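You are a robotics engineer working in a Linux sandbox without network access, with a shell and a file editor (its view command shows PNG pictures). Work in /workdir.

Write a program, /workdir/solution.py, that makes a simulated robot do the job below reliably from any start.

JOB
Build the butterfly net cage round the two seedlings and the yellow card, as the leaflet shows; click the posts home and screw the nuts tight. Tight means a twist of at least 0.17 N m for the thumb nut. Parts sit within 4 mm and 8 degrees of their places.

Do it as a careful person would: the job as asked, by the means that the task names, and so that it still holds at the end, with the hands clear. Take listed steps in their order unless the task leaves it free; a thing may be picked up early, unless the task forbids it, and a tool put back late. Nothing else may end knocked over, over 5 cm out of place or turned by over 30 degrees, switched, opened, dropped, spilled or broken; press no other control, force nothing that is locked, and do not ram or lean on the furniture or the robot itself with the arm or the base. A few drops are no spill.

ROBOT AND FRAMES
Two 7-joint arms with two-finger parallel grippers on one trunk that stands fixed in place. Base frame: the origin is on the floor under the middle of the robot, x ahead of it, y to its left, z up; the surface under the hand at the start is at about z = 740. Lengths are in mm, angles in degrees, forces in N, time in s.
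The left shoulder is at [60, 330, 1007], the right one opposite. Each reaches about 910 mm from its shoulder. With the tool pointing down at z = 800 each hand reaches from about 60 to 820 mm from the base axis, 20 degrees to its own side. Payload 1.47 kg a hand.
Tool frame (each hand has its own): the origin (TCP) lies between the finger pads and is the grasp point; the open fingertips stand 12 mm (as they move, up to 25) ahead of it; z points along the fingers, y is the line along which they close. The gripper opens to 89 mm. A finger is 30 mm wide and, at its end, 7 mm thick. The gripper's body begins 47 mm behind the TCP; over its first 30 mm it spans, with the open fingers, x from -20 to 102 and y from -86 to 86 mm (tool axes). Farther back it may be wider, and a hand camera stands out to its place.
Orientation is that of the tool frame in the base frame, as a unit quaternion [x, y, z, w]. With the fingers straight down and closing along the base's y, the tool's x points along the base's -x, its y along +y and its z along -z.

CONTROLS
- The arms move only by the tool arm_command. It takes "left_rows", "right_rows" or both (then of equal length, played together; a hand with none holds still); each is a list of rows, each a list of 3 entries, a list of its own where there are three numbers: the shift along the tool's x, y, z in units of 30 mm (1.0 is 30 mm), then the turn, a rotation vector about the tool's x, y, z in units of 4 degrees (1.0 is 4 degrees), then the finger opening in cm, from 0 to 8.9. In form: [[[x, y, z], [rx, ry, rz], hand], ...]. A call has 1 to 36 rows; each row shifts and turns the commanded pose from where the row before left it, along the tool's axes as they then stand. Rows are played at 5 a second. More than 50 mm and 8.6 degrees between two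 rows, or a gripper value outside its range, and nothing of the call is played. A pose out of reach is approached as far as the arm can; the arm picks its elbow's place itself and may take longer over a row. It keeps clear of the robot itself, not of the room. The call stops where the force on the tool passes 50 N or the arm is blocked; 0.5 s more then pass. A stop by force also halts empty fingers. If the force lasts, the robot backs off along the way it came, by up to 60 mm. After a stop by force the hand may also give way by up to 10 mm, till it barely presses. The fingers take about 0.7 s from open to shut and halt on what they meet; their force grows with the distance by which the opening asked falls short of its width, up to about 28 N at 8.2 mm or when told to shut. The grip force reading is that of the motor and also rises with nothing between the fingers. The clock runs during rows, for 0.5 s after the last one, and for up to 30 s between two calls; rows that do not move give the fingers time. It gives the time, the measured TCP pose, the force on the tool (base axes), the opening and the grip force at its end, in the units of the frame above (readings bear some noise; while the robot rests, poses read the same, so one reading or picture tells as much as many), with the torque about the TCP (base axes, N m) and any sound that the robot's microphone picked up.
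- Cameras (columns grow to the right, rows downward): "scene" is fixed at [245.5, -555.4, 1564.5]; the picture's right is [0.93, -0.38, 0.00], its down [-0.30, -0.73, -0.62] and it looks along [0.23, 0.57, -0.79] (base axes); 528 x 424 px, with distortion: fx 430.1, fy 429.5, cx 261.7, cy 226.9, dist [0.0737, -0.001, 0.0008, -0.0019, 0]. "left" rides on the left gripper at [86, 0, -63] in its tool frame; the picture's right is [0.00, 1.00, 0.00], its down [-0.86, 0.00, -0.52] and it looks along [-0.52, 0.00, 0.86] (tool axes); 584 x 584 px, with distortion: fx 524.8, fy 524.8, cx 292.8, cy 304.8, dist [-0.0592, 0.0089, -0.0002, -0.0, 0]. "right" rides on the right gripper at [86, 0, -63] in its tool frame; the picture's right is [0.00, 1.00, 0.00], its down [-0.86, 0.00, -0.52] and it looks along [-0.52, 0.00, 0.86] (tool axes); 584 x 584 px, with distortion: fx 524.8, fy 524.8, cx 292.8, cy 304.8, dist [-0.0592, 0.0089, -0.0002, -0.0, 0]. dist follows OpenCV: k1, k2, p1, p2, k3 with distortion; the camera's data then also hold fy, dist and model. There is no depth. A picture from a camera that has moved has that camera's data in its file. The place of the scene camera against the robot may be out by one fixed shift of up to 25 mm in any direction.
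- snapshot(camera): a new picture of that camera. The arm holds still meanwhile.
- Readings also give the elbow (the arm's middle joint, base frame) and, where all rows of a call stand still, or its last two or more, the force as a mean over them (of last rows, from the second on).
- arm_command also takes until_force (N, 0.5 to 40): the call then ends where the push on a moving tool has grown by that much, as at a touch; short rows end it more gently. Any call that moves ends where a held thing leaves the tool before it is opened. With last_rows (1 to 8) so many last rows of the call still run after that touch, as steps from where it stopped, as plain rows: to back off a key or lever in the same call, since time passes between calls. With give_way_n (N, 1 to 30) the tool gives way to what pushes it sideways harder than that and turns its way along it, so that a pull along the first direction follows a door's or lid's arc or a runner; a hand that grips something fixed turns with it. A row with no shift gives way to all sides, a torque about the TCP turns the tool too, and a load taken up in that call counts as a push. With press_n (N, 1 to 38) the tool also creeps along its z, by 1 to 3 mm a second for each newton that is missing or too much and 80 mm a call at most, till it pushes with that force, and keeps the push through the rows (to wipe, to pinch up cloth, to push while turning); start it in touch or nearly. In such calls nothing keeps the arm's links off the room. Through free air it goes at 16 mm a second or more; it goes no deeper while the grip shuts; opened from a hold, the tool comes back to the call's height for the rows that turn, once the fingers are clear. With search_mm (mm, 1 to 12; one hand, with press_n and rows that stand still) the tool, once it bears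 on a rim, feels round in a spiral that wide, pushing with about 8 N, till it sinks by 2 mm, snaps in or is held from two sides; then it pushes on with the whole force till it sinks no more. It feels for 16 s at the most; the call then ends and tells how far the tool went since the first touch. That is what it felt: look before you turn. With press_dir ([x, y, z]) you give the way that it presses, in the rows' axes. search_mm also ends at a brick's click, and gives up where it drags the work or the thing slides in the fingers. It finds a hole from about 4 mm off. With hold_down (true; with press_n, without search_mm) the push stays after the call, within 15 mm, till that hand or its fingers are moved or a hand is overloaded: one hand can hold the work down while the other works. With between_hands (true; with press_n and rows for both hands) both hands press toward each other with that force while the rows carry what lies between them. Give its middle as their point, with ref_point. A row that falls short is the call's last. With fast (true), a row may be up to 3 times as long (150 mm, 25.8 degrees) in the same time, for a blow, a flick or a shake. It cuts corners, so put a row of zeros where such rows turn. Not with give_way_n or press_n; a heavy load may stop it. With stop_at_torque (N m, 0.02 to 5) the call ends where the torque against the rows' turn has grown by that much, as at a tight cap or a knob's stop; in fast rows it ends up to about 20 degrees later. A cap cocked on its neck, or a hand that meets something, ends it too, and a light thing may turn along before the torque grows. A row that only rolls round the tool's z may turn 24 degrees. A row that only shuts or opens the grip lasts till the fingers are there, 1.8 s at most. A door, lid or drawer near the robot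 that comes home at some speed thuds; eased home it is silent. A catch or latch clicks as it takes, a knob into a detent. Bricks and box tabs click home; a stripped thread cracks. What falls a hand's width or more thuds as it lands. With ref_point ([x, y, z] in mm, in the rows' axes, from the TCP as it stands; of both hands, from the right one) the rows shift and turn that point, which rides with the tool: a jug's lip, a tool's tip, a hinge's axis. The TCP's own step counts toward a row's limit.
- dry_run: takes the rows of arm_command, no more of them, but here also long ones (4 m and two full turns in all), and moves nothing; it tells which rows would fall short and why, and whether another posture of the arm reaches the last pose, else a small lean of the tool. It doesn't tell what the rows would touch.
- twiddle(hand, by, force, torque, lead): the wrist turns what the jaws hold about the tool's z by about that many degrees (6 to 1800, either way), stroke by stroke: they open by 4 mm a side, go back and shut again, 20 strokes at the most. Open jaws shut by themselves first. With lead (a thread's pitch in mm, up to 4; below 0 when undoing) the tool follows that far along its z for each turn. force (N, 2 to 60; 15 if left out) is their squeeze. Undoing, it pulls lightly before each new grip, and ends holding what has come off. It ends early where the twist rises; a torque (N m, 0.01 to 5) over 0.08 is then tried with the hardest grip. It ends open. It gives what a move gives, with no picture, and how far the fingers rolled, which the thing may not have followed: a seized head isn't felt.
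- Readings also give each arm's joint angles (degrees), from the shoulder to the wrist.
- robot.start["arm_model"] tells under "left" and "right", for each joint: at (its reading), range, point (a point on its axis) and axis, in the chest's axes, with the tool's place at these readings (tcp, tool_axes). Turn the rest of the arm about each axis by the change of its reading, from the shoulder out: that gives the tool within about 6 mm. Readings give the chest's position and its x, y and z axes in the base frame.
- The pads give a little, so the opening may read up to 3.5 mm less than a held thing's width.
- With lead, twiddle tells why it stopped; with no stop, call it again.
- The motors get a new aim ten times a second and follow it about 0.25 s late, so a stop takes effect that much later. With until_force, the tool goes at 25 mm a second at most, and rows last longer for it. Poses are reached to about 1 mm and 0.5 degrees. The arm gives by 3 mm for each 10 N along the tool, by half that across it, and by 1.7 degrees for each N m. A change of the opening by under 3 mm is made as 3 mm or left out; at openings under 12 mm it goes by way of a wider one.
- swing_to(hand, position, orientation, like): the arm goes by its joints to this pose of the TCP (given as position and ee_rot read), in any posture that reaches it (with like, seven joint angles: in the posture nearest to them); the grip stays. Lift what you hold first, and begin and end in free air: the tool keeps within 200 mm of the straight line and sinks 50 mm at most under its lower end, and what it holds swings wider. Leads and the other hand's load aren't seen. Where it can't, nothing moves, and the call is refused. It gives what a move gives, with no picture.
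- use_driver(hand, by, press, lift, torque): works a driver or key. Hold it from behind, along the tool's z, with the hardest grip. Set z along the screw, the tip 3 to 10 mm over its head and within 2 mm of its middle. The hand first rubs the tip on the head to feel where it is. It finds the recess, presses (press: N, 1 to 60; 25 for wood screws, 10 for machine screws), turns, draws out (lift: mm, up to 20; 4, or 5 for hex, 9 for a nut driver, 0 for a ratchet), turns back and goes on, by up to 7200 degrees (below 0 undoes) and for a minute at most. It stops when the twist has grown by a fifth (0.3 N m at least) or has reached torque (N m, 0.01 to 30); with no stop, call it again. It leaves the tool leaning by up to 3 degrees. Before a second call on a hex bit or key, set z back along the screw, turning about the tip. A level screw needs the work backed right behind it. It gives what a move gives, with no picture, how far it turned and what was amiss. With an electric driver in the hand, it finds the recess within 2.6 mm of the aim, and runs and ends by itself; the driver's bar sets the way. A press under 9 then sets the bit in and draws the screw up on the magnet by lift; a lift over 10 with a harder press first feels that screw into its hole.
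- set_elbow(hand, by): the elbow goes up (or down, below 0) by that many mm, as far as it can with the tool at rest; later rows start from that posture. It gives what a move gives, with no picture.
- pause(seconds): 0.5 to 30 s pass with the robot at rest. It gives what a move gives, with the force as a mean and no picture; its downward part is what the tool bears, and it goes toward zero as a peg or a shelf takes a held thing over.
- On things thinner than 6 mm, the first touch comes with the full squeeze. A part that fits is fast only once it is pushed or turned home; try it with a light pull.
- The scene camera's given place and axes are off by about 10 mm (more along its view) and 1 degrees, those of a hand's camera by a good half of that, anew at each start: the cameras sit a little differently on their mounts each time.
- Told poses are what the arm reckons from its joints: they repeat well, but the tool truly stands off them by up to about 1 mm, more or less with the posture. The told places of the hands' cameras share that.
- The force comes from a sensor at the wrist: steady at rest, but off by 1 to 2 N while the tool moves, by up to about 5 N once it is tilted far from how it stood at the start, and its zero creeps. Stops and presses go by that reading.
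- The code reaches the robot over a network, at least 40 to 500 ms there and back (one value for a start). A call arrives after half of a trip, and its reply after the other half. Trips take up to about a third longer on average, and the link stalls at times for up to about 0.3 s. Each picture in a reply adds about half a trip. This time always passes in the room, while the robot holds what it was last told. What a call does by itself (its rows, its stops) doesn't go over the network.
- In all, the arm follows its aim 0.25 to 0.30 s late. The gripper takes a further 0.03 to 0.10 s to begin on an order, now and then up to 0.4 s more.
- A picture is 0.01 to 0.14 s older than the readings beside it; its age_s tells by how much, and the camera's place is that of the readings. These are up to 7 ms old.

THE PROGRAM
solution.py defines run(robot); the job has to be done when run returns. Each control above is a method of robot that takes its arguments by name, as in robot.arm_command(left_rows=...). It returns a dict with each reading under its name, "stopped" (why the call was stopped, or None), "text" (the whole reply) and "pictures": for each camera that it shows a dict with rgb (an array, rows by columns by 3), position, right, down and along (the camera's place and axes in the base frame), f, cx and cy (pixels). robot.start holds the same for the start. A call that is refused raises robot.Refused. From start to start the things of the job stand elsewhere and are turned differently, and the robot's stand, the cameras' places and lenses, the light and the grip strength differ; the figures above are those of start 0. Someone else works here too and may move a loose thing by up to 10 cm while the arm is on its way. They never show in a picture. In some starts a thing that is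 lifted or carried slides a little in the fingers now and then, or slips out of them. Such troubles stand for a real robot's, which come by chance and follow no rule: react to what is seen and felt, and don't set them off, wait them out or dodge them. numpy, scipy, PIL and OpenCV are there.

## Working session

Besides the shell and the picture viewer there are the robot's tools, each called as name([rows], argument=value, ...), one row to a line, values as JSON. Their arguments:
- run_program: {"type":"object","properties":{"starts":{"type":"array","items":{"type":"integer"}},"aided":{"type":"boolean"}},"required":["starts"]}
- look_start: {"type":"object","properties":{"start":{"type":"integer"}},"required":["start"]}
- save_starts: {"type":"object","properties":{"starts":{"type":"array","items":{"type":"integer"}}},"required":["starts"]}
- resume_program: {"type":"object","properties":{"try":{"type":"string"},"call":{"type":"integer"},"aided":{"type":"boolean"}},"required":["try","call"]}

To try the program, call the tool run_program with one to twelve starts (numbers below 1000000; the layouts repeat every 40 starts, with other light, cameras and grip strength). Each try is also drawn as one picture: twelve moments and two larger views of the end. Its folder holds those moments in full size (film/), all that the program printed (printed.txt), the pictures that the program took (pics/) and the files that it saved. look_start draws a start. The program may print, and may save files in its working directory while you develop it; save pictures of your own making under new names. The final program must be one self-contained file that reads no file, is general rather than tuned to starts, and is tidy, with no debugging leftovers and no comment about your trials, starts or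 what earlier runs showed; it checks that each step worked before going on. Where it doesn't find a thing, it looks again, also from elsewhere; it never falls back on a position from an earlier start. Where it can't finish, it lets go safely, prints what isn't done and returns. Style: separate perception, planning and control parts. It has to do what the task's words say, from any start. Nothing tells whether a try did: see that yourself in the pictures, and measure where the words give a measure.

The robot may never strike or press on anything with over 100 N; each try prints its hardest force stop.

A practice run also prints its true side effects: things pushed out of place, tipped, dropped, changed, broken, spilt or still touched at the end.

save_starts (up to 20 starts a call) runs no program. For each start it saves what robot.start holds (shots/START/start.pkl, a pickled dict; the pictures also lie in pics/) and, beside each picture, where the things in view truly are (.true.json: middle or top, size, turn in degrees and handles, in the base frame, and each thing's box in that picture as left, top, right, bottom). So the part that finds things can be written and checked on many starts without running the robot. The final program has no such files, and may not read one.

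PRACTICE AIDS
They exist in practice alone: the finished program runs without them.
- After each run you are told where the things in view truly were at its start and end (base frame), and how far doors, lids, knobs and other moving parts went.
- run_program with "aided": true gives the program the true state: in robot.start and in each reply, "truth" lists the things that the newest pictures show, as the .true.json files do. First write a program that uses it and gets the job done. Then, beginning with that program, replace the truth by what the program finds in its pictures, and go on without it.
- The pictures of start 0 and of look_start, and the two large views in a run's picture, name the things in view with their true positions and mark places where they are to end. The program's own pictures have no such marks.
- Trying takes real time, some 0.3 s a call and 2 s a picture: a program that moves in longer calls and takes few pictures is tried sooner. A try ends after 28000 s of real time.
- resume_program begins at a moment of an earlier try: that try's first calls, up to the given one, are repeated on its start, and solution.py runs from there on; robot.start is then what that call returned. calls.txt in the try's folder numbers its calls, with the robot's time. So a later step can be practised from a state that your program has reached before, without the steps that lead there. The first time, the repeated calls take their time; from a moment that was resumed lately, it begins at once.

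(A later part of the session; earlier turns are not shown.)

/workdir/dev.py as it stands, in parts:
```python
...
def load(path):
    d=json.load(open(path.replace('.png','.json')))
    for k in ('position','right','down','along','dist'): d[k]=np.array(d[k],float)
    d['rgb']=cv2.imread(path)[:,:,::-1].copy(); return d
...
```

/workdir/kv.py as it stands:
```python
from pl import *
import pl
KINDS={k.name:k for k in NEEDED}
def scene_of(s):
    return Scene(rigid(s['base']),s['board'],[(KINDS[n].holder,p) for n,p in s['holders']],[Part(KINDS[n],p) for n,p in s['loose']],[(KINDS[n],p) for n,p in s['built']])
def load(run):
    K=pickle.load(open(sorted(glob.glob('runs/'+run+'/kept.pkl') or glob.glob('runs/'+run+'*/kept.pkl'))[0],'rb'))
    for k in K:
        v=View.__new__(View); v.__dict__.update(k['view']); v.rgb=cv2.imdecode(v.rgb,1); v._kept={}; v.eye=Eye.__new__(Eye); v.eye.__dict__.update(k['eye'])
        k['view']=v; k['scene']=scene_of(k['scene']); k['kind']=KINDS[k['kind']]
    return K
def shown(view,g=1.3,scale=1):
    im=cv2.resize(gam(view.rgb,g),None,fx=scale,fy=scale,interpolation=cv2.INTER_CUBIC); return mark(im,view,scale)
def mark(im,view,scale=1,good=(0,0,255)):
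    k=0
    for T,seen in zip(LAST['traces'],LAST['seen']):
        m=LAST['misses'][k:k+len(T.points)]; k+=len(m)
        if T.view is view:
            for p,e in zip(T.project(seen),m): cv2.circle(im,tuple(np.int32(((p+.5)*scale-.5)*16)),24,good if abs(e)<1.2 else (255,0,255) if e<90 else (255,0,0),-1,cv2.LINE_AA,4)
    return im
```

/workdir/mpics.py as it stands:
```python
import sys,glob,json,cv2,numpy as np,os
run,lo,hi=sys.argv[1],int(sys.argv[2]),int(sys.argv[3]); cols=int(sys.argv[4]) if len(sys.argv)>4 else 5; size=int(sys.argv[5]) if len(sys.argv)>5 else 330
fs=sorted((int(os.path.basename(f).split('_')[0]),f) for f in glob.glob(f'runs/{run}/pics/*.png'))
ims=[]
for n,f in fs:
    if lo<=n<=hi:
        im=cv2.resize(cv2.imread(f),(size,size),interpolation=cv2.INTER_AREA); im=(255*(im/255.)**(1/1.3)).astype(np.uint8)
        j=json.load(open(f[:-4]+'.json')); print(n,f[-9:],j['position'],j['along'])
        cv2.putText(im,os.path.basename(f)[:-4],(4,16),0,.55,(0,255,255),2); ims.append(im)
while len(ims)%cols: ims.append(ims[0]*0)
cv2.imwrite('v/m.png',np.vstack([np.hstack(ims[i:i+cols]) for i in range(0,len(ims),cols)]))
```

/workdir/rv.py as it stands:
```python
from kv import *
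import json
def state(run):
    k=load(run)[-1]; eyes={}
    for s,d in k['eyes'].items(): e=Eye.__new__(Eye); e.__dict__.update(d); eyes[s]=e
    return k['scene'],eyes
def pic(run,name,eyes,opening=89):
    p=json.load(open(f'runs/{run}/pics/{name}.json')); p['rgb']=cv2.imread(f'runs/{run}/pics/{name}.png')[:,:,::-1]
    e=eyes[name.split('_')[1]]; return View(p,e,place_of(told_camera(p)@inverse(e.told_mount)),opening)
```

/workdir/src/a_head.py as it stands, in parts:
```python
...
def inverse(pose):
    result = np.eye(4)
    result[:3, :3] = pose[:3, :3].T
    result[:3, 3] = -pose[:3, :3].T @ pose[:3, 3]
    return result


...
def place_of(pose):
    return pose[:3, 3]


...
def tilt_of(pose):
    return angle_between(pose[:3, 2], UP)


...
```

```bash
cd /workdir && python3 mpics.py 068_start401 719 1080 5 350 >/dev/null; cat > t76.py <<'E'
from rv import *
K=load('068_start401')
for k in K:
    if k['tag']=='hover':
        g=inverse(k['held']); print(k['call'],'grasp in part',place_of(g),g[:3,2],g[:3,0],'target',place_of(k['target']),tilt_of(k['target']), [ (t['middle'],t.get('turn'),t.get('size')) for t in (k['truth'] or []) if 'short' in t['name']])
print(K[0]['truth'][0])
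E
python3 t76.py
```

```text
Traceback (most recent call last):
  File "/workdir/t76.py", line 5, in <module>
    g=inverse(k['held']); print(k['call'],'grasp in part',place_of(g),g[:3,2],g[:3,0],'target',place_of(k['target']),tilt_of(k['target']), [ (t['middle'],t.get('turn'),t.get('size')) for t in (k['truth'] or []) if 'short' in t['name']])
                                                                                                                                              ~^^^^^^^^^^
KeyError: 'middle'
```

View /workdir/v/m.png

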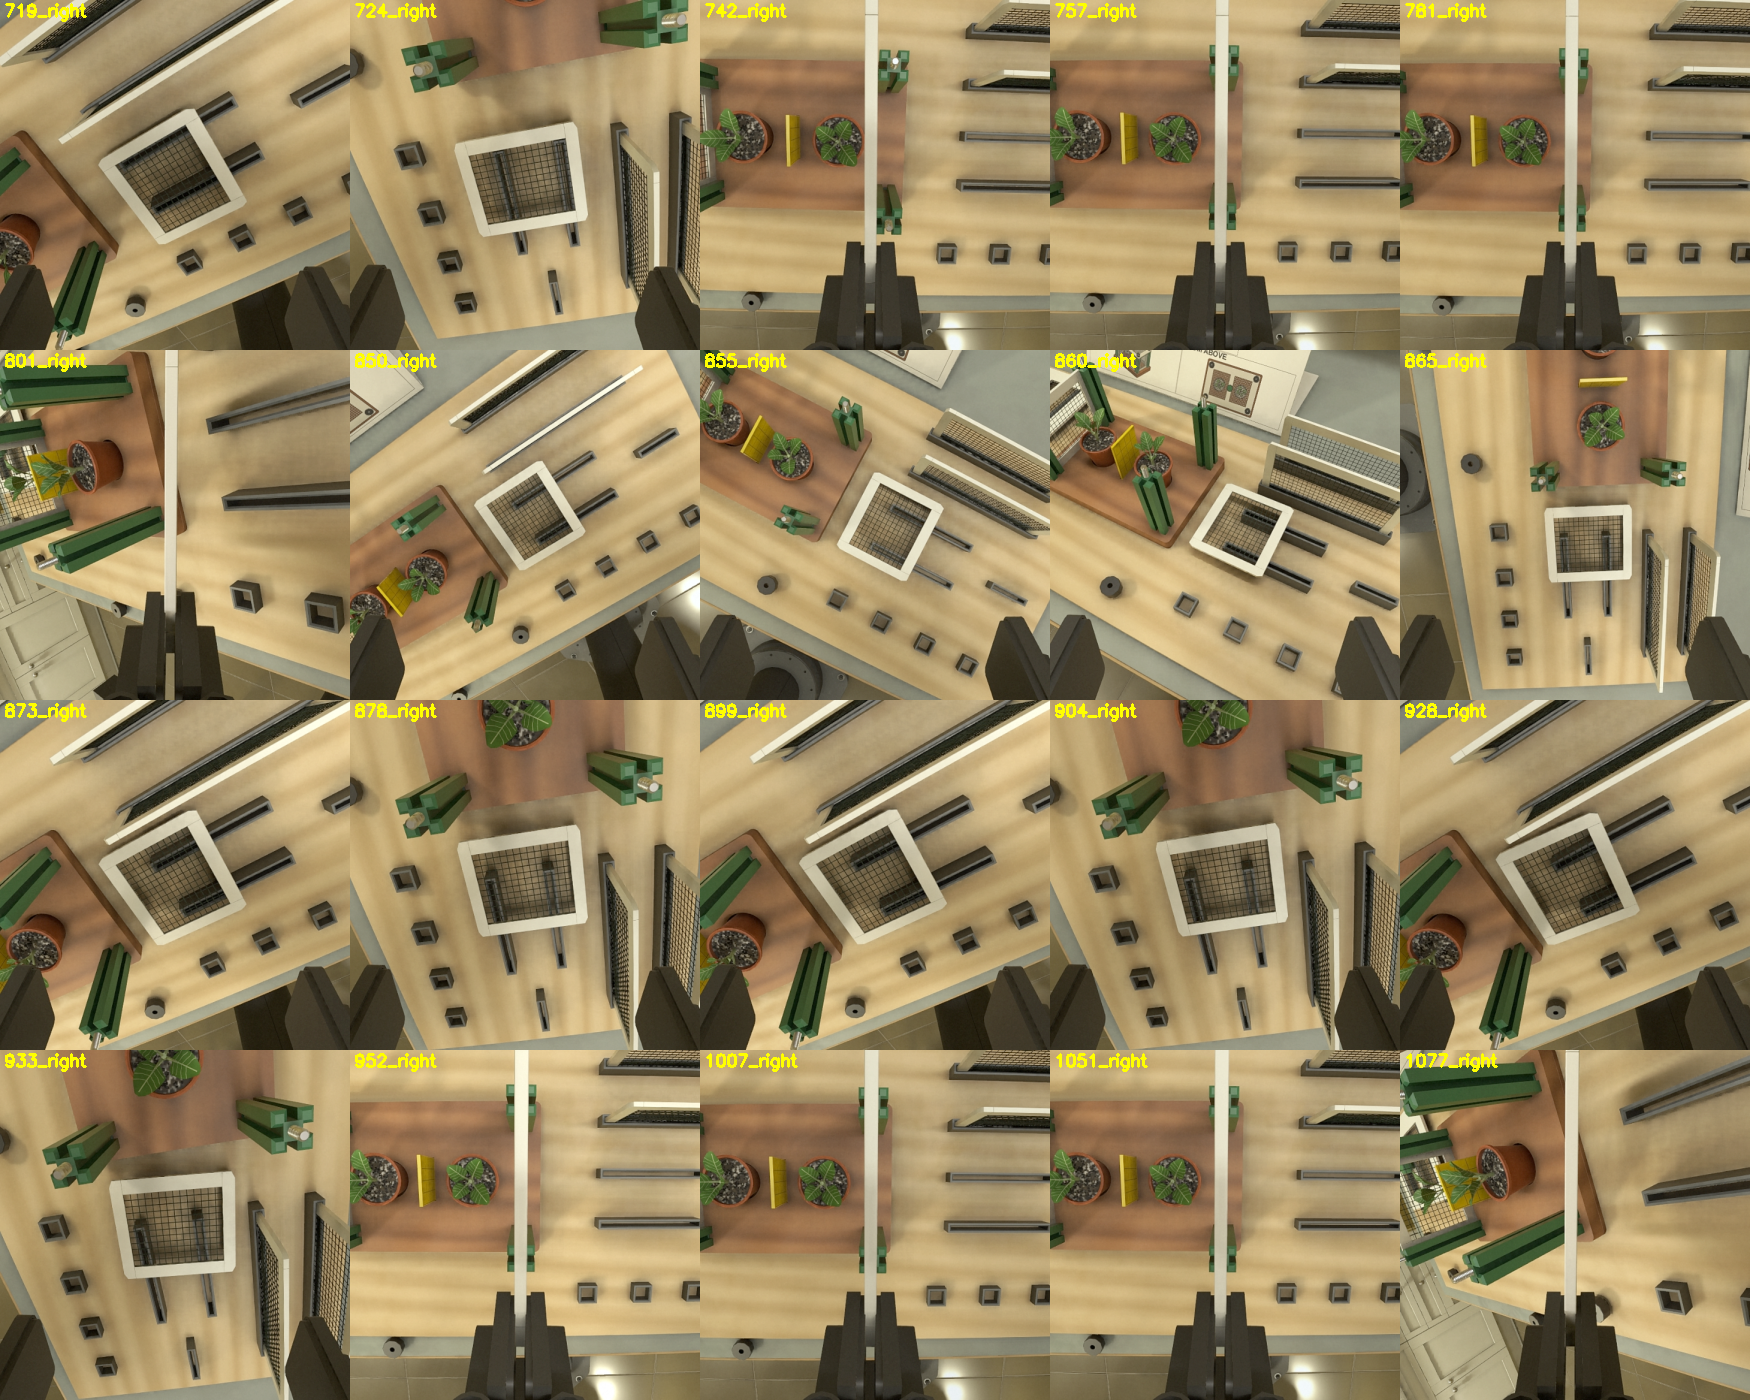

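```bash
cd /workdir && ls && wc -l src/*.py && diff -rq src src_bak10 | head -20
```

```text
__pycache__
build.py
cal_all.py
cals.pkl
dd.py
dev.py
dl.py
dm.py
ed.py
f.py
fallen.pkl
kv.py
lib0.py
lib1.py
log.txt
mc.py
mkres.py
mont.py
mpics.py
o.txt
o1.txt
o2.txt
p1.py
p2.py
p3.py
p4.py
p401.pkl
p5.py
pics
pl.py
reach.py
runs
rv.py
seg.py
shots
sm.py
sol_049.py
sol_056.py
sol_062.py
sol_066.py
solution.py
src
src_bak1
src_bak10
src_bak2
src_bak3
src_bak4
src_bak5
src_bak6
src_bak7
src_bak8
src_bak9
start0
t1.py
t10.py
t11.py
t12.py
t13.py
t14.py
t15.py
t16.py
t17.py
t18.py
t19.py
t2.py
t20.py
t21.py
t22.py
t23.py
t24.py
t25.py
t26.py
t27.py
t28.py
t29.py
t3.py
t30.py
t31.py
t32.py
t33.py
t34.py
t35.py
t36.py
t37.py
t38.py
t39.py
t4.py
t40.py
t41.py
t42.py
t43.py
t44.py
t45.py
t46.py
t47.py
t48.py
t49.py
t5.py
t50.py
t51.py
t52.py
t53.py
t54.py
t55.py
t56.py
t57.py
t58.py
t59.py
t6.py
t60.py
t61.py
t62.py
t63.py
t64.py
t65.py
t66.py
t67.py
t68.py
t69.py
t7.py
t70.py
t71.py
t72.py
t73.py
t74.py
t75.py
t76.py
t8.py
t9.py
tab.py
tab2.py
ts.py
v
v.png
x1.py
x_b1.py
x_b2.py
x_b3.py
x_b4.py
x_cfg.py
x_couple.py
x_curve.py
x_data.py
x_drop.py
x_e1.py
x_e2.py
x_hook.py
x_insp.py
x_meas.py
x_near.py
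x_r401.py
x_shallow.py
x_short.py
x_short2.py
x_state.py
x_tw.py
x_tw2.py
   108 src/a_head.py
   316 src/b_kit.py
   110 src/c_0scene.py
   238 src/c_edges.py
    64 src/d_locate.py
   178 src/d_mfind.py
   110 src/d_mgfallen.py
    69 src/d_nheld.py
    60 src/dev_collect.py
    32 src/dev_tail.py
   479 src/e_plan.py
   231 src/f_control.py
   721 src/g_job.py
  2716 total
Files src/c_0scene.py and src_bak10/c_0scene.py differ
Files src/d_mfind.py and src_bak10/d_mfind.py differ
Files src/d_mgfallen.py and src_bak10/d_mgfallen.py differ
Files src/d_nheld.py and src_bak10/d_nheld.py differ
Files src/g_job.py and src_bak10/g_job.py differ
```

```bash
cd /workdir && cp -r src src_bak11 && cat src/g_job.py
```

```text
# ======================================================================================
# The job
# ======================================================================================

TABLE_HEIGHT = 740.0
RESTS = {"left": shift(330, 480, 1150) @ attitude(200), "right": shift(330, -430, 1150) @ attitude(160)}
SWEEP = [(540, 30), (540, 250), (540, -200), (400, 30), (680, 30)]        # where to look for the base
SURVEY = {"right": [(-45, -150), (40, -330), (-120, -330)],               # where to look round it
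          "left": [(-45, 130), (40, 330), (-100, 250), (-100, 450)]}
ALL_ROUND = ((-60, 0), (0, -31), (0, -60), (60, 0))                       # turns and leans of views of one place
FINDING_ORDER = (ROOF, LONG_PANEL, SHORT_PANEL, CARD, POST, SEEDLING, NUT)
NEEDED = {kind: len(seats) for kind, seats in LEAFLET}
ATTEMPTS = 6
FAR_TO_GO = 40          # a turn of a tight nut that may leave its neighbours too slack
AWKWARD = 6.5           # the cost of a move that leaves the fingers hardly any room
PAST_RIM = 4.2          # further than the hand and the grip give when a part bears on a rim


class Moved(Mishap):
    """A part is not where the plan took it to be."""


class Bench:
    """Both arms and the scene: getting about and looking."""

    def __init__(self, robot):
        self.link = Link(robot)
        self.arms = {side: Arm(self.link, side) for side in ("right", "left")}
        self.scene = None

    def heights(self):
        if self.scene is None or self.scene.board is None:
            return Heights(blank_map(TABLE_HEIGHT + 60))
        return Heights.of(self.scene)

    def way_over(self, arm, goal, heights):
        outline = np.vstack([hand_shape(round(arm.opening)).skin, arm.load])
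        return route(arm.side, arm.pose, goal, outline, heights, arm.slack)

    def travel(self, arm, goal):
        """Take a hand to above a pose, clear of everything."""
        lifted, *way = self.way_over(arm, goal, self.heights())
        if distance(arm.pose, lifted) > 1:
            arm.follow([lifted], rest=0)
        arm.follow(way, rest=0)

    def rest(self, arm):
        if distance(arm.pose, RESTS[arm.side]) > 20:
            self.travel(arm, RESTS[arm.side])
        if abs(arm.reading("joint angles")[2]) > 30:
            arm.swing_to(RESTS[arm.side])
            note("swung", arm.side, arm.reading("joint angles"))  # dev

    def unwind(self, arm, goal):
        """Bring a hand high up before a goal, by way of its resting place, with its shoulder unwound."""
        note("UNWIND", arm.side, arm.reading("joint angles").round(), len(arm.load))  # dev
        self.rest(arm)
        outward = (place_of(goal) - SHOULDERS[arm.side])[:2]
        place = SHOULDERS[arm.side][:2] + unit(outward) * min(np.linalg.norm(outward), 500)
        arm.swing_to(shift(*place, 1100) @ attitude(easy_yaw(arm.side, place_of(goal))))
        note("unwound", arm.reading("joint angles").round())  # dev

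    def make_room(self, arm):
        for other in self.arms.values():
            if other is not arm:
                self.rest(other)

    def go_over(self, arm, goal):
        """Travel with the other hand out of the way, unwinding the shoulder where it would get stuck."""
        self.make_room(arm)
        if WINDS_UP not in arm.dry_run(self.way_over(arm, goal, self.heights()) + [goal]):
            try:
                self.travel(arm, goal)
            except Mishap:
                if not arm.is_wound_up():
                    raise
            if not arm.is_wound_up():
                return
        self.unwind(arm, goal)
        self.travel(arm, goal)

    def go_to(self, arm, goal):
        self.go_over(arm, goal)
        arm.follow([goal])

    def look_at(self, arm, target, away, like=None, opening=OPEN):
        """A view of a point, or None if that hand cannot get one. Empty fingers move out of the picture."""
        heights = self.heights()
        for tool in itertools.islice(viewpoints(arm.side, arm.eye, target, away, heights, like), 6):
            self.make_room(arm)
            if arm.reaches(self.way_over(arm, tool, heights) + [tool]):
                self.go_to(arm, tool)
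                if arm.order != opening and not len(arm.load):
                    arm.set_fingers(opening)
                return arm.look()
        return None

    def nearest_arms(self, point):
        return sorted(self.arms.values(), key=lambda arm: np.linalg.norm(point - SHOULDERS[arm.side]))

    def any_look_at(self, target, away, first=None, like=None):
        for arm in [first] * bool(first) + self.nearest_arms(target):
            view = self.look_at(arm, target, away, like)
            if view:
                return view
        raise Mishap("no hand can look there")

    def look_from_two_sides(self, target, away, first):
        return [self.any_look_at(target, away, first, attitude(easy_yaw(first.side, target) + by, -5))
                for by in (-55, 55)]

    def learn_eye(self, arm):
        """Find the base with a hand's camera, and by it the camera's true place; returns the views."""
        inward = 1 if arm.side == "right" else -1
        targets = [np.array([x, y - 100 * inward, TABLE_HEIGHT]) for x, y in SWEEP]
        for number, target in enumerate(([place_of(self.scene.base)] if self.scene else []) + targets):
            overview = self.look_at(arm, target, 540)
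            base = overview and find_base(overview, TABLE_HEIGHT)
            if base is None:
                continue
            middle, views = place_of(base), []
            for away, by, lean, opening in ((430, 0, -31, OPEN), (280, 0, -31, 45), (280, 35, -15, 0)):
                yaw = easy_yaw(arm.side, middle) + inward * (by + wrapped(20 * number, 100))
                views.append(self.look_at(arm, middle, away, attitude(yaw, lean), opening))
            base = calibrate([views[1], views[0], views[2]], TABLE_HEIGHT) if all(views) else None
            note("calibrated", arm.side, LAST.get("shares"), base is not None and place_of(base), place_of(inverse(arm.eye.told_mount) @ arm.eye.mount))  # dev
            if base is not None:
                self.scene = Scene(base)
                return [overview, *views]
        raise Mishap(f"the {arm.side} camera does not find the base")

    def survey(self):
        """Find the base, the board and the parts."""
        for arm in self.arms.values():
            arm.swing_to(RESTS[arm.side])
            note("swung", arm.reading("joint angles"))  # dev
        views = []
        for arm in self.arms.values():
            views += self.learn_eye(arm)
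            for x, y in SURVEY[arm.side]:
                views.append(self.look_at(arm, place_of(self.scene.base) + [x, y, -BASE_HEIGHT], 480))
        views = [view for view in views if view]
        self.scene.board = find_board(views, self.scene.base)
        self.add_parts(views)

    def missing(self, kind):
        return (NEEDED[kind] - sum(part.kind is kind for part in self.scene.loose)
                - sum(entry[0] is kind for entry in self.scene.built))

    def add_parts(self, views):
        for kind in FINDING_ORDER:
            for part in find_parts(kind, views, self.scene, self.missing(kind)) if self.missing(kind) else []:
                self.add_part(part)

    def add_part(self, part):
        note("found", part.kind.name, part.middle, round(tilt_of(part.pose)))  # dev
        holder = part.kind.holder
        self.scene.loose.append(part)
        if holder and sum(shape is holder for shape, _ in self.scene.holders) < NEEDED[part.kind]:
            self.scene.holders.append((holder, part.pose))

    def search(self, kind, near, count=None, within=1000):
        """Look for missing parts on and round the board, beginning near a point; returns those found."""
        count, board, found, looked_at = count or self.missing(kind), self.scene.board, [], []
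        low, high = board.min(0), board.max(0)
        targets = [np.array([x, y, low[2]]) for x in (low[0] + 20, high[0] - 90)
                   for y in np.linspace(low[1] - 40, high[1] + 40, 6)]
        targets.sort(key=lambda target: np.linalg.norm(target - near))
        for target in [np.array([*near[:2], self.scene.ground(near)])] + targets:
            if (len(found) < count and np.linalg.norm((target - near)[:2]) < within
                    and all(np.linalg.norm(target - other) > 100 for other in looked_at)):
                looked_at.append(target)
                found += self.look_round(kind, target, count - len(found))
        return found

    def search_near_seat(self, kind, seat, arm):
        """Look for a part that does not show in its seat; returns whether it was found elsewhere."""
        place = place_of(self.scene.base @ seat)
        if kind is NUT and (nut := find_perched(seat, self.look_from_two_sides(place + 18 * UP, 210, arm), self.scene)):
            self.add_part(nut)
            return True
        return bool(self.search(kind, place, 1, 330))

    def look_round(self, kind, place, count):
        """Look at a place from several sides, and add the parts of a kind that show there.

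        What seems to lie on the roof may be a dark patch under its net, and so gets a closer look.
        """
        target, arm = np.array([*place[:2], self.scene.ground(place) + 20]), self.nearest_arms(place)[0]
        yaw = easy_yaw(arm.side, target)
        views = [self.look_at(arm, target, 400, attitude(yaw + by, lean)) for by, lean in ALL_ROUND]
        views = [view for view in views if view]
        for view in views: keep(view, "round", self.scene, kind, shift(*target), None)  # dev
        fallen = kind.whole_shape and len(views) > 1 and find_fallen(kind, views, self.scene, target)
        note("looked round", target, len(views), LAST.pop("fallen", None))  # dev
        parts = [fallen] if fallen else find_parts(kind, views, self.scene, count, True)
        roof_level = self.scene.base[2, 3] + POST_BODY
        parts = [part for part in parts if part.middle[2] < roof_level or self.look_closely(part, arm, None) > 0.68]
        for part in parts:
            self.add_part(part)
        return parts

    def look_closely(self, part, arm, like):
        """Look at a part from close by and correct its pose; returns the share of its edges that showed."""
        away = 260 if part.kind in (*PANELS, ROOF) or not is_upright(part) and part.kind is POST else 180
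        top = apply(part.pose, [0, 0, HANDLING[part.kind].height])
        if tilt_of(part.pose) < 1:
            view = self.any_look_at(top, away, arm, like)
            pose, fit = close_up_pose(part, [view], self.scene, [part.pose], 4)
            keep(view, "examine", self.scene, part.kind, part.pose, None)  # dev
            note("examined", part.kind.name, fit, place_of(pose) - place_of(part.pose), turn_of(pose @ inverse(part.pose)))  # dev
            if fit.share > 0.7:
                part.pose = pose
                return fit.share
        views = self.look_from_two_sides(part.middle, away + 30, arm)
        if part.kind.whole_shape and tilt_of(part.pose) >= 1:
            pose, fit = fit_fallen(part.kind, views, self.scene, part.pose, part)
        else:
            spot = shift(*part.middle[:2], self.scene.ground(part.middle)) @ turn(z=heading(part.pose[:3, 0]))
            others = [spot @ turn(z=by) @ pose for look in part.kind.looks for pose in look.poses
                      for by in (range(-12, 13, 3) if look.period else [0])]
            pose, fit = close_up_pose(part, views, self.scene, [part.pose, *others])
        for view in views: keep(view, "examine2", self.scene, part.kind, part.pose, None)  # dev
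        note("examined twice", part.kind.name, fit, place_of(pose) - place_of(part.pose), tilt_of(pose))  # dev
        if fit.share >= 0.6:
            part.pose = pose
        return fit.share

    def examine(self, part, arm, like):
        """Make sure of a part's pose: from close by or, if it does not show well so, by a fresh search."""
        if self.look_closely(part, arm, like) >= 0.6:
            return
        self.scene.loose.remove(part)
        for found in self.search(part.kind, part.middle):
            if is_at(found, part.pose):
                self.scene.loose[self.scene.loose.index(found)] = part
                part.pose = found.pose
                return
        raise Moved(f"a {part.kind.name} is not where it was")

    def locate_cage(self, view, others=()):
        """Correct the cage's pose from a view; returns whether the view showed it well enough."""
        results = [fit_cage(view, self.scene, self.scene.base, others)]
        if results[0][1].share < 0.75 or results[0][1].weakest < 0.5:
            results.append(search_cage(view, self.scene, 12, others))
        base, fit = max(results, key=lambda result: result[1].score)
        note("cage", fit, place_of(base) - place_of(self.scene.base), turn_of(base @ inverse(self.scene.base))[2])  # dev
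        least = 0.58 if distance(base, self.scene.base) < 4 else 0.72
        if fit.share < least or fit.weakest < least - 0.25 or fit.matched < 25:
            return False
        self.scene.base = base
        return True

    def find_cage(self, arm):
        """Look at the cage from high up, where it shows even if it was moved."""
        view = self.any_look_at(self.scene.cage_top().mean(0) + 30 * UP, 400, arm)
        if not self.locate_cage(view):
            base, fit = search_cage(view, self.scene, 110)
            note("cage far", fit, place_of(base) - place_of(self.scene.base))  # dev
            if fit.share > 0.5:
                self.scene.base = base

    def look_at_cage(self, arm, seat, away=260, like=None):
        """A view of a seat, with the cage's pose corrected by it."""
        for _ in range(2):
            view = self.any_look_at(place_of(self.scene.base @ seat), away, arm, like)
            if self.locate_cage(view):
                return view
            self.find_cage(arm)
            away, like = away + 80, None
        raise Mishap("the cage is not to be seen")


class Builder:
    """Taking parts to their seats."""

    def __init__(self, bench):
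        self.bench, self.scene = bench, bench.scene
        self.move = self.held = None        # the move under way, and its part's pose in the tool's frame
        self.pushed = False                 # whether one end of that part has met something
        self.failed = []                    # moves that did not work in this step
        self.dragged = []                   # the places and offsets of the drags in this step
        self.unseen = []                    # parts that were put in, but are not to be seen in their seats

    @property
    def arm(self):
        return self.bench.arms[self.move.side]

    def can_do(self, move, heights):
        """Whether the robot says that the arm can fetch a part and bring it to its target."""
        arm, goal = self.bench.arms[move.side], self.scene.base @ move.target @ move.grasp
        self.bench.make_room(arm)
< truncated lines 295-409 >
....0) or distance(arm.pose, start) < 3:
            arm.settle(start)

    def sink(self, step):
        """Go on straight down until the held part bears, or is low enough to be let go."""
        lowest = shift(z=(self.move.drop or -3) - self.height_left()) @ self.arm.pose
        self.arm.feel_to(lowest, self.move.how.push, step)
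        note("lowered", self.height_left(), self.arm.reading("force"), place_of(self.arm.pose) - place_of(self.goal()))  # dev

    def plug_in(self, entry):
        """Lower the held part, and feel round for the way in if it lands on a rim."""
        how, drop = self.move.how, self.move.drop
        self.come_down_to(entry + 3, how.push)
        self.arm.feel_to(shift(z=drop or -3) @ self.goal(), how.push, 2.0)
        note("lowered", self.height_left(), self.arm.reading("force"), place_of(self.arm.pose) - place_of(self.goal()))  # dev
        if self.height_left() > drop + how.inside:
            self.arm.press(8, rows=2, search_mm=4)
            note("searched", self.height_left(), place_of(self.arm.pose) - place_of(self.goal()))  # dev
            if self.height_left() > drop + how.inside / 2 and self.move.part.kind is not NUT:
                self.sink(3.0)

    def poke_in(self, entry):
        """Try a part at and beside its place until it passes the rim. A firm push on one end would swing a panel."""
        arm, how = self.arm, self.move.how
        self.pushed = self.move.part.kind in PANELS
        clear, force = (entry + STUD + 4, 2.5) if self.pushed else (entry + 3, how.push)
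        self.come_down_to(clear, force)
        for offset in how.pokes:
            aim = self.scene.base @ self.move.target @ shift(*offset) @ inverse(self.held)
            if self.height_left() < clear - 1:
                arm.follow([shift(z=clear - self.height_left()) @ arm.pose])
            arm.settle(shift(z=clear) @ aim)
            arm.feel_to(shift(z=max(entry - 12, 0)) @ aim, force, 2.5)
            note("poked", self.height_left(), offset)  # dev
            if self.height_left() < entry - PAST_RIM:
                break
        else:
            return
        for _ in range(3):
            self.sink(4.0 if self.height_left() > 10 else 2.0)
            if self.height_left() < self.move.drop + how.inside / 2:
                return
            arm.press(force, rows=5, give_way_n=1)
            note("pressed", self.height_left(), arm.reading("force"))  # dev

    def insert(self, entry, approach):
        """Set the held part into its target."""
        kind, drop, inside = self.move.part.kind, self.move.drop, self.move.how.inside
        for _ in range(3):
            approach(entry)
            if self.move.how.pokes:
                self.poke_in(entry)
            else:
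                self.plug_in(entry)
            if 3 < self.height_left() < inside and not drop:
                self.arm.press(6, give_way_n=1.5)
                note("pressed", self.height_left(), self.arm.reading("force"))  # dev
            self.check_hold()
            if self.height_left() < drop + inside:
                return
        raise Mishap(f"the {kind.name} does not go in")

    def let_go(self):
        self.arm.set_fingers(self.move.opening)
        self.hold(None)

    def click_home(self, snaps):
        """Push a post that is held in its socket until it clicks. Its stud bears on the palm."""
        arm, link = self.arm, self.bench.link
        home = (self.scene.base @ self.move.target @ self.move.grasp)[2, 3]
        if link.snaps == snaps:
            arm.feel_to(shift(z=home - 35 - arm.pose[2, 3]) @ arm.pose, 34 - max(arm.reading("force")[2], 0), 1.5)
            note("pushed", self.height_left(), arm.reading("force"), link.snaps - snaps)  # dev
        if link.snaps == snaps and arm.pose[2, 3] < home - 18:
            raise Mishap("a post gives way in the fingers")
        if link.snaps == snaps:
            arm.press(38, 15, give_way_n=1.5)
            note("pressed", self.height_left(), arm.reading("force"), link.snaps - snaps)  # dev
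        if link.snaps == snaps:
            arm.feel_to(shift(z=-4) @ arm.pose, 8, 0.5)
            note("pushed", self.height_left(), arm.reading("force"), link.snaps - snaps)  # dev
        if abs(arm.reading("force")[2]) > 8:
            arm.unload()
        if link.snaps == snaps:
            raise Mishap("a post does not click home")

    def set_down(self):
        """Stand the held part on the board, or in its holder."""
        kind = self.move.part.kind
        self.insert(kind.holder.box.top[0, 2] + 1 if kind.holder else 6, self.hover)
        self.let_go()
        self.scene.loose.append(Part(kind, self.scene.base @ self.move.target))

    def drag(self, parts, is_good):
        """Slide one of some parts to where is_good holds; returns whether one could be."""
        for part in parts:
            for side, tool, offset in drags(self.scene, part, is_good):
                arm, drag = self.bench.arms[side], np.concatenate([part.middle, offset])
                if any(np.linalg.norm(drag - other) < 12 for other in self.dragged):
                    continue
                self.bench.make_room(arm)
                if arm.reaches(self.bench.way_over(arm, tool, self.bench.heights()), [tool, shift(*offset) @ tool]):
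                    note("drag", side, offset, yaw_and_swing(tool))  # dev
                    self.dragged.append(drag)
                    arm.set_fingers(0)
                    self.bench.go_to(arm, shift(z=12) @ tool)
                    self.scene.loose.remove(part)
                    if arm.feel_to(shift(z=-12) @ tool, 3, 2.0):
                        arm.wipe(offset, 4)
                    note("dragged", place_of(arm.pose) - place_of(tool), arm.reading("force"))  # dev
                    self.bench.search(part.kind, part.middle + offset)
                    return True
        return False

    def relocate(self, parts, is_good):
        """Get one of some parts to a place for which is_good holds, or nearer to that."""
        if parts[0].kind in SHEETS and self.drag(parts, is_good):
            return
        for look_again, part in itertools.product((False, True), parts):
            if look_again:
                self.bench.examine(part, self.bench.nearest_arms(part.middle)[0], None)
            move = self.choose(interim_moves(self.scene, part, is_good))
            if move:
                self.take(move)
                self.set_down()
                return
        if not self.drag(parts, can_be_picked):
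            raise Mishap(f"no {parts[0].kind.name} can be got at")

    def put_back(self):
        """Put the held part back where it was, or look for it if it fell."""
        part = self.move.part
        if self.holds():
            origin = inverse(self.scene.base) @ self.move.pick @ inverse(self.move.grasp)
            self.move = replace(self.move, target=origin, drop=0.0)
            try:
                return self.set_down()
            except Mishap as mishap:
                print(f"Putting it back failed: {mishap}.")
                note("PUT BACK FAILED", mishap)  # dev
        where = place_of(self.arm.pose @ self.held)
        if self.holds():
            self.arm.feel_to(shift(z=self.scene.ground(where) - where[2]) @ self.arm.pose, 4, 5.0)
        self.let_go()
        self.bench.search(part.kind, where)

    def recover(self):
        """After a mishap, get both hands empty and clear of the work."""
        try:
            if self.held is not None:
                self.put_back()
            for arm in self.bench.arms.values():
                if arm.opening > arm.order + 1.5:
                    arm.set_fingers(min(arm.opening + 15, OPEN))
                self.bench.rest(arm)
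        except Mishap as mishap:
            print(f"Getting clear failed: {mishap}.")
            note("RECOVER FAILED", mishap)  # dev

    def attempt(self, step, *arguments):
        """Try a step until it is done and give its outcome, which is False when it only came nearer to that."""
        self.failed, self.dragged, effort = [], [], 0.0
        while effort < ATTEMPTS:
            try:
                outcome = step(*arguments)
                if outcome is not False:
                    return outcome
                effort += 0.4
            except Moved as mishap:
                print(f"Planning again: {mishap}.")
                note("MOVED", mishap)  # dev
                effort += 0.4
            except Mishap as mishap:
                print(f"Trying again: {mishap}.")
                note("MISHAP", mishap)  # dev
                effort += 1
                self.failed += [self.move] * bool(self.move)
                self.recover()
        raise Mishap("a step does not succeed")

    def loose(self, kind):
        if not any(part.kind is kind for part in self.scene.loose):
            self.bench.search(kind, place_of(self.scene.base))
        parts = [part for part in self.scene.loose if part.kind is kind]
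        if not parts:
            raise Mishap(f"a {kind.name} is not to be found")
        return parts

    def fill_seat(self, kind, seat):
        """Put a part into a seat; returns False if one had to be brought elsewhere first."""
        def plan(parts):
            return self.choose(moves_to_seat(self.scene, parts, seat))

        def is_handy(scene, part):
            return any(move.cost < AWKWARD - 1 for move in moves_to_seat(scene, [part], seat))

        parts = self.loose(kind)
        for part in parts:
            if kind is not POST and is_at(part, self.scene.base @ seat):
                self.scene.loose.remove(part)
                self.scene.built.append((kind, seat))
                return True
        fallen = [part for part in parts if not is_upright(part)]
        move = plan(fallen) or plan(filter(is_upright, parts))
        is_awkward = not move or move.part in fallen and move.cost > AWKWARD
        if kind in SHEETS and is_awkward and len(self.dragged) < 2 and self.drag(fallen, is_handy):
            return False
        if not move:
            self.relocate(parts, lambda scene, part: moves_to_seat(scene, [part], seat))
            return False
        if kind is ROOF:
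            self.bench.look_at_cage(self.bench.arms[move.side], seat, 330, self.scene.base @ move.target @ move.grasp)
        self.take(move)
        snaps = self.bench.link.snaps
        self.insert(HANDLING[kind].entry, self.aim)
        if kind is POST:
            self.click_home(snaps)
        self.let_go()
        self.scene.built.append((kind, seat))
        return True

    def check_seat(self, kind, seat):
        """Look whether a part sits in its seat. If it is seen elsewhere, the seat counts as empty."""
        top = seat @ shift(z=HANDLING[kind].height)
        for like in (self.arm.pose @ turn(y=-15), None):
            view = self.bench.look_at_cage(self.arm, top, 330 if kind is ROOF else 240, like)
            off, fit = fit_seated(kind, seat, view, self.scene)
            note("seated", kind.name, fit, place_of(off), turn_of(off))  # dev
            keep(view, "seated", self.scene, kind, None, seat)  # dev
            if fit.share > (0.3 if kind is SEEDLING else 0.55) and np.linalg.norm(place_of(off)[:2]) < 3.5:
                return
        if self.bench.search_near_seat(kind, seat, self.arm):
            self.scene.built = self.scene.emptied(seat).built
            raise Mishap(f"the {kind.name} has not stayed in its seat")
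        self.unseen.append(kind)

    def tighten(self, seat, again=False):
        """Screw a nut down until it is tight; returns how far it was turned under load."""
        for side, grasp, angle in stroke_plans(self.scene, seat)[:300:10]:
            arm, start = self.bench.arms[side], self.scene.base @ seat @ grasp
            arc = [turned_about(place_of(self.scene.base @ seat), (0, 0, -by), start) for by in range(0, angle + 1, 18)]
            self.bench.make_room(arm)
            if arm.reaches(self.bench.way_over(arm, start, self.bench.heights()), arc):
                break
        else:
            raise Mishap("no hand can turn a nut")
        self.bench.look_at_cage(arm, seat @ shift(z=NUT_HEIGHT), 200, start)
        axis, start = place_of(self.scene.base @ seat), self.scene.base @ seat @ grasp
        note("tighten", side, angle, yaw_and_swing(start))  # dev
        arm.set_fingers(HANDLING[NUT].wide)
        self.reach_down(arm, start, 25)
        screwing = Screwing(arm, axis, start, angle, again)
        tight = screwing.run()
        note("tight", tight, screwing.twist())  # dev
        if not tight:
            raise Mishap("a nut does not get tight")
        return screwing.turned_under_load()

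    def retighten(self):
        """Go round the nuts again, as each slackens its neighbours; and once more if one had far to go."""
        seats = sorted(dict(LEAFLET)[NUT], key=lambda seat: np.arctan2(seat[1, 3], seat[0, 3]))
        for _ in range(2):
            if max(self.attempt(self.tighten, seat, True) for seat in seats) <= FAR_TO_GO:
                return

    def complete_seat(self, kind, seat):
        if not any(entry[1] is seat for entry in self.scene.built) and not self.fill_seat(kind, seat):
            return False
        self.check_seat(kind, seat)
        if kind is NUT:
            self.tighten(seat)
        return True

    def lay_out_nuts(self):
        """Stand a nut elsewhere if the finished cage would be in the way of taking it."""
        self.bench.search(NUT, place_of(self.scene.base))
        awkward = [part for part in self.scene.loose if part.kind is NUT and not stays_handy(self.scene, part)]
        if awkward:
            self.relocate(awkward, stays_handy)
        return not awkward

    def build(self):
        for kind, seats in LEAFLET:
            if kind is POST:
                with suppress(Mishap):      # a nut that cannot be got at now gets more tries in its turn
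                    self.attempt(self.lay_out_nuts)
            for seat in sorted(seats, key=lambda seat: -(self.scene.base @ seat)[0, 3]):
                self.unseen = []
                self.attempt(self.complete_seat, kind, seat)
                if not self.unseen:
                    yield kind


def run(robot):
    bench, left_to_do, tight = Bench(robot), dict(NEEDED), False
    start_dev(bench)  # dev
    try:
        bench.survey()
        builder = Builder(bench)
        for kind in builder.build():
            left_to_do[kind] -= 1
        builder.retighten()
        tight = True
    except Mishap as mishap:
        print(f"Giving up: {mishap}.")
    for arm in bench.arms.values():
        try:
            bench.rest(arm)
        except Mishap as mishap:
            print(f"Not at rest: {mishap}.")
    undone = [f"{count} x {kind.name}" for kind, count in left_to_do.items() if count]
    undone += ["the last tightening of the nuts"] * (not tight)
    print(f"Not done: {', '.join(undone)}." if undone else "The cage is built.")
```

```bash
cd /workdir && sed -n 290,412p src/g_job.py
```

```text
    def can_do(self, move, heights):
        """Whether the robot says that the arm can fetch a part and bring it to its target."""
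        arm, goal = self.bench.arms[move.side], self.scene.base @ move.target @ move.grasp
        self.bench.make_room(arm)
        outline = np.vstack([hand_shape(30).skin, apply(inverse(move.grasp), move.part.kind.shape.skin)])
        there = self.bench.way_over(arm, move.pick, heights)
        onward = route(move.side, move.pick, goal, outline, heights, move.how.depth)
        return arm.reaches([*there, move.pick], [*onward, shift(z=move.drop) @ goal])

    def choose(self, found):
        """The first of some moves that the arm can do; those like one that failed come last."""
        heights, turned_down, put_off = self.bench.heights(), [], []
        for move in found:
            if any(map(move.starts_like, self.failed)):
                put_off.append(move)
            elif len(turned_down) < 25 and not any(map(move.is_like, turned_down)):
                if self.can_do(move, heights):
                    return move
                turned_down.append(move)
        return next((move for move in put_off[:10] if self.can_do(move, heights)), None)

    def holds(self):
        how = self.move.how
        return max(0.4 * how.width, how.width - (3 if how.squeeze else 6)) < self.arm.opening < how.width + 4

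    def check_hold(self):
        if not self.holds():
            raise Mishap(f"the {self.move.part.kind.name} is not in the fingers")

    def hold(self, held):
        """Note the held part's pose in the tool's frame, or None for an empty hand."""
        self.held, arm, skin = held, self.arm, self.move.part.kind.shape.skin
        arm.load, arm.slack = (np.zeros((0, 3)), 0) if held is None else (apply(held, skin), self.move.how.depth)

    def reach_down(self, arm, goal, careful):
        """Take open fingers down to a pose, the last mm of the way by feel."""
        if is_askew(goal):
            above = goal @ shift(z=-careful)
            self.bench.go_over(arm, above)
        else:
            self.bench.go_over(arm, goal)
            above = shift(z=min(arm.pose[2, 3] - goal[2, 3], careful)) @ goal
        arm.follow([above])
        arm.settle(above, 0.8)
        if arm.feel_to(goal, 5, 5.0) and distance(arm.pose, goal) > 2:
            raise Mishap("the hand met something on its way to a part")

    def confirm(self, move):
        """Look at a move's part from close by; returns the move as it is then to be made."""
        part, before = move.part, move.part.pose
        note("take", part.kind.name, move.side, round(move.cost, 1), place_of(move.pick), yaw_and_swing(move.pick), *([] if is_upright(part) else [(move.how.height, move.how.depth, move.how.scoop, move.how.width, tilt_of(move.target))]))  # dev
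        self.bench.examine(part, self.bench.arms[move.side], move.pick)
        if angle_between(before[:3, 2], part.pose[:3, 2]) < 12:
            hows = [how for how in handlings(part) if (how.seats, how.across) == (move.how.seats, move.how.across)]
            found = moves(self.scene, part, move.target, max(move.how.drop, move.drop + 1), hows)
            move = self.choose([other for other in found if other.side == move.side and other.cost < move.cost + 1.5])
            if move:
                return move
        raise Moved(f"a {part.kind.name} has to be taken in another way")

    def take(self, move):
        self.move = move = self.confirm(move)
        arm, part, how = self.arm, move.part, move.how
        arm.set_fingers(move.opening)
        self.reach_down(arm, move.pick, how.depth + 25)
        arm.settle(move.pick, 0.6)
        arm.set_fingers(how.squeeze)
        note("gripped", arm.opening, arm.reading("force"), place_of(arm.pose) - place_of(move.pick), arm.reading("joint angles").round())  # dev
        if how.scoop:
            self.lift_sheet()
        self.check_hold()
        self.hold(inverse(move.grasp))
        self.pushed = False
        self.scene.loose.remove(part)

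    def lift_sheet(self):
        """Raise a scooped sheet by its edge, so that it swings into line with the fingers."""
        arm, skin = self.arm, self.move.part.kind.shape.skin
        lowest = apply(arm.pose @ inverse(self.move.grasp), skin)[:, 2].min()
        rise = apply(self.move.part.pose, skin)[:, 2].min() - lowest + 5
        arm.play(arm.steps_to(line(arm.pose, shift(z=rise) @ arm.pose, 5.0)), rest=2)
        note("scooped", rise, arm.opening)  # dev

    def goal(self):
        """The tool's pose at which the held part is at its target."""
        return self.scene.base @ self.move.target @ inverse(self.held)

    def height_left(self):
        return self.arm.pose[2, 3] - self.goal()[2, 3]

    def hover(self, entry):
        """Bring the held part over its target and see how it sits in the fingers; returns the view."""
        arm, kind = self.arm, self.move.part.kind
        aside = -unit(self.goal()[:2, 0]) * self.move.how.aside
        self.bench.go_over(arm, shift(*aside, entry + 15) @ self.goal())
        arm.play([], rest=2)
        self.check_hold()
        view = arm.look()
        held, fit = fit_held(kind, view, self.held, arm.slack, self.pushed)
        note("held", fit, place_of(self.move.grasp @ held), turn_of(self.move.grasp @ held), arm.opening)  # dev
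        keep(view, "hover", self.scene, kind, self.held, self.move.target)  # dev
        if fit.share > 0.5:
            self.hold(held)
        return view

    def aim(self, entry):
        """Hover over a seat, and make sure of where the cage stands."""
        kind, view = self.move.part.kind, self.hover(entry)
        if kind is not ROOF and not self.bench.locate_cage(view, [(kind.shape, view.tool @ self.held)]):
            self.bench.find_cage(self.arm)
            view = self.hover(entry)
            self.bench.locate_cage(view, [(kind.shape, view.tool @ self.held)])

    def come_down_to(self, height, force):
        """Bring the held part down from where it hovers to a height over its target, unless it bears before."""
        arm, start = self.arm, shift(z=height) @ self.goal()
        above = [shift(z=z) @ start for z in np.arange(self.height_left() - height, 0, -4)]
        arm.follow([next((pose for pose in above if in_reach(arm.side, pose)), start)])
        if not arm.feel_to(start, force, 5.0) or distance(arm.pose, start) < 3:
            arm.settle(start)

    def sink(self, step):
```

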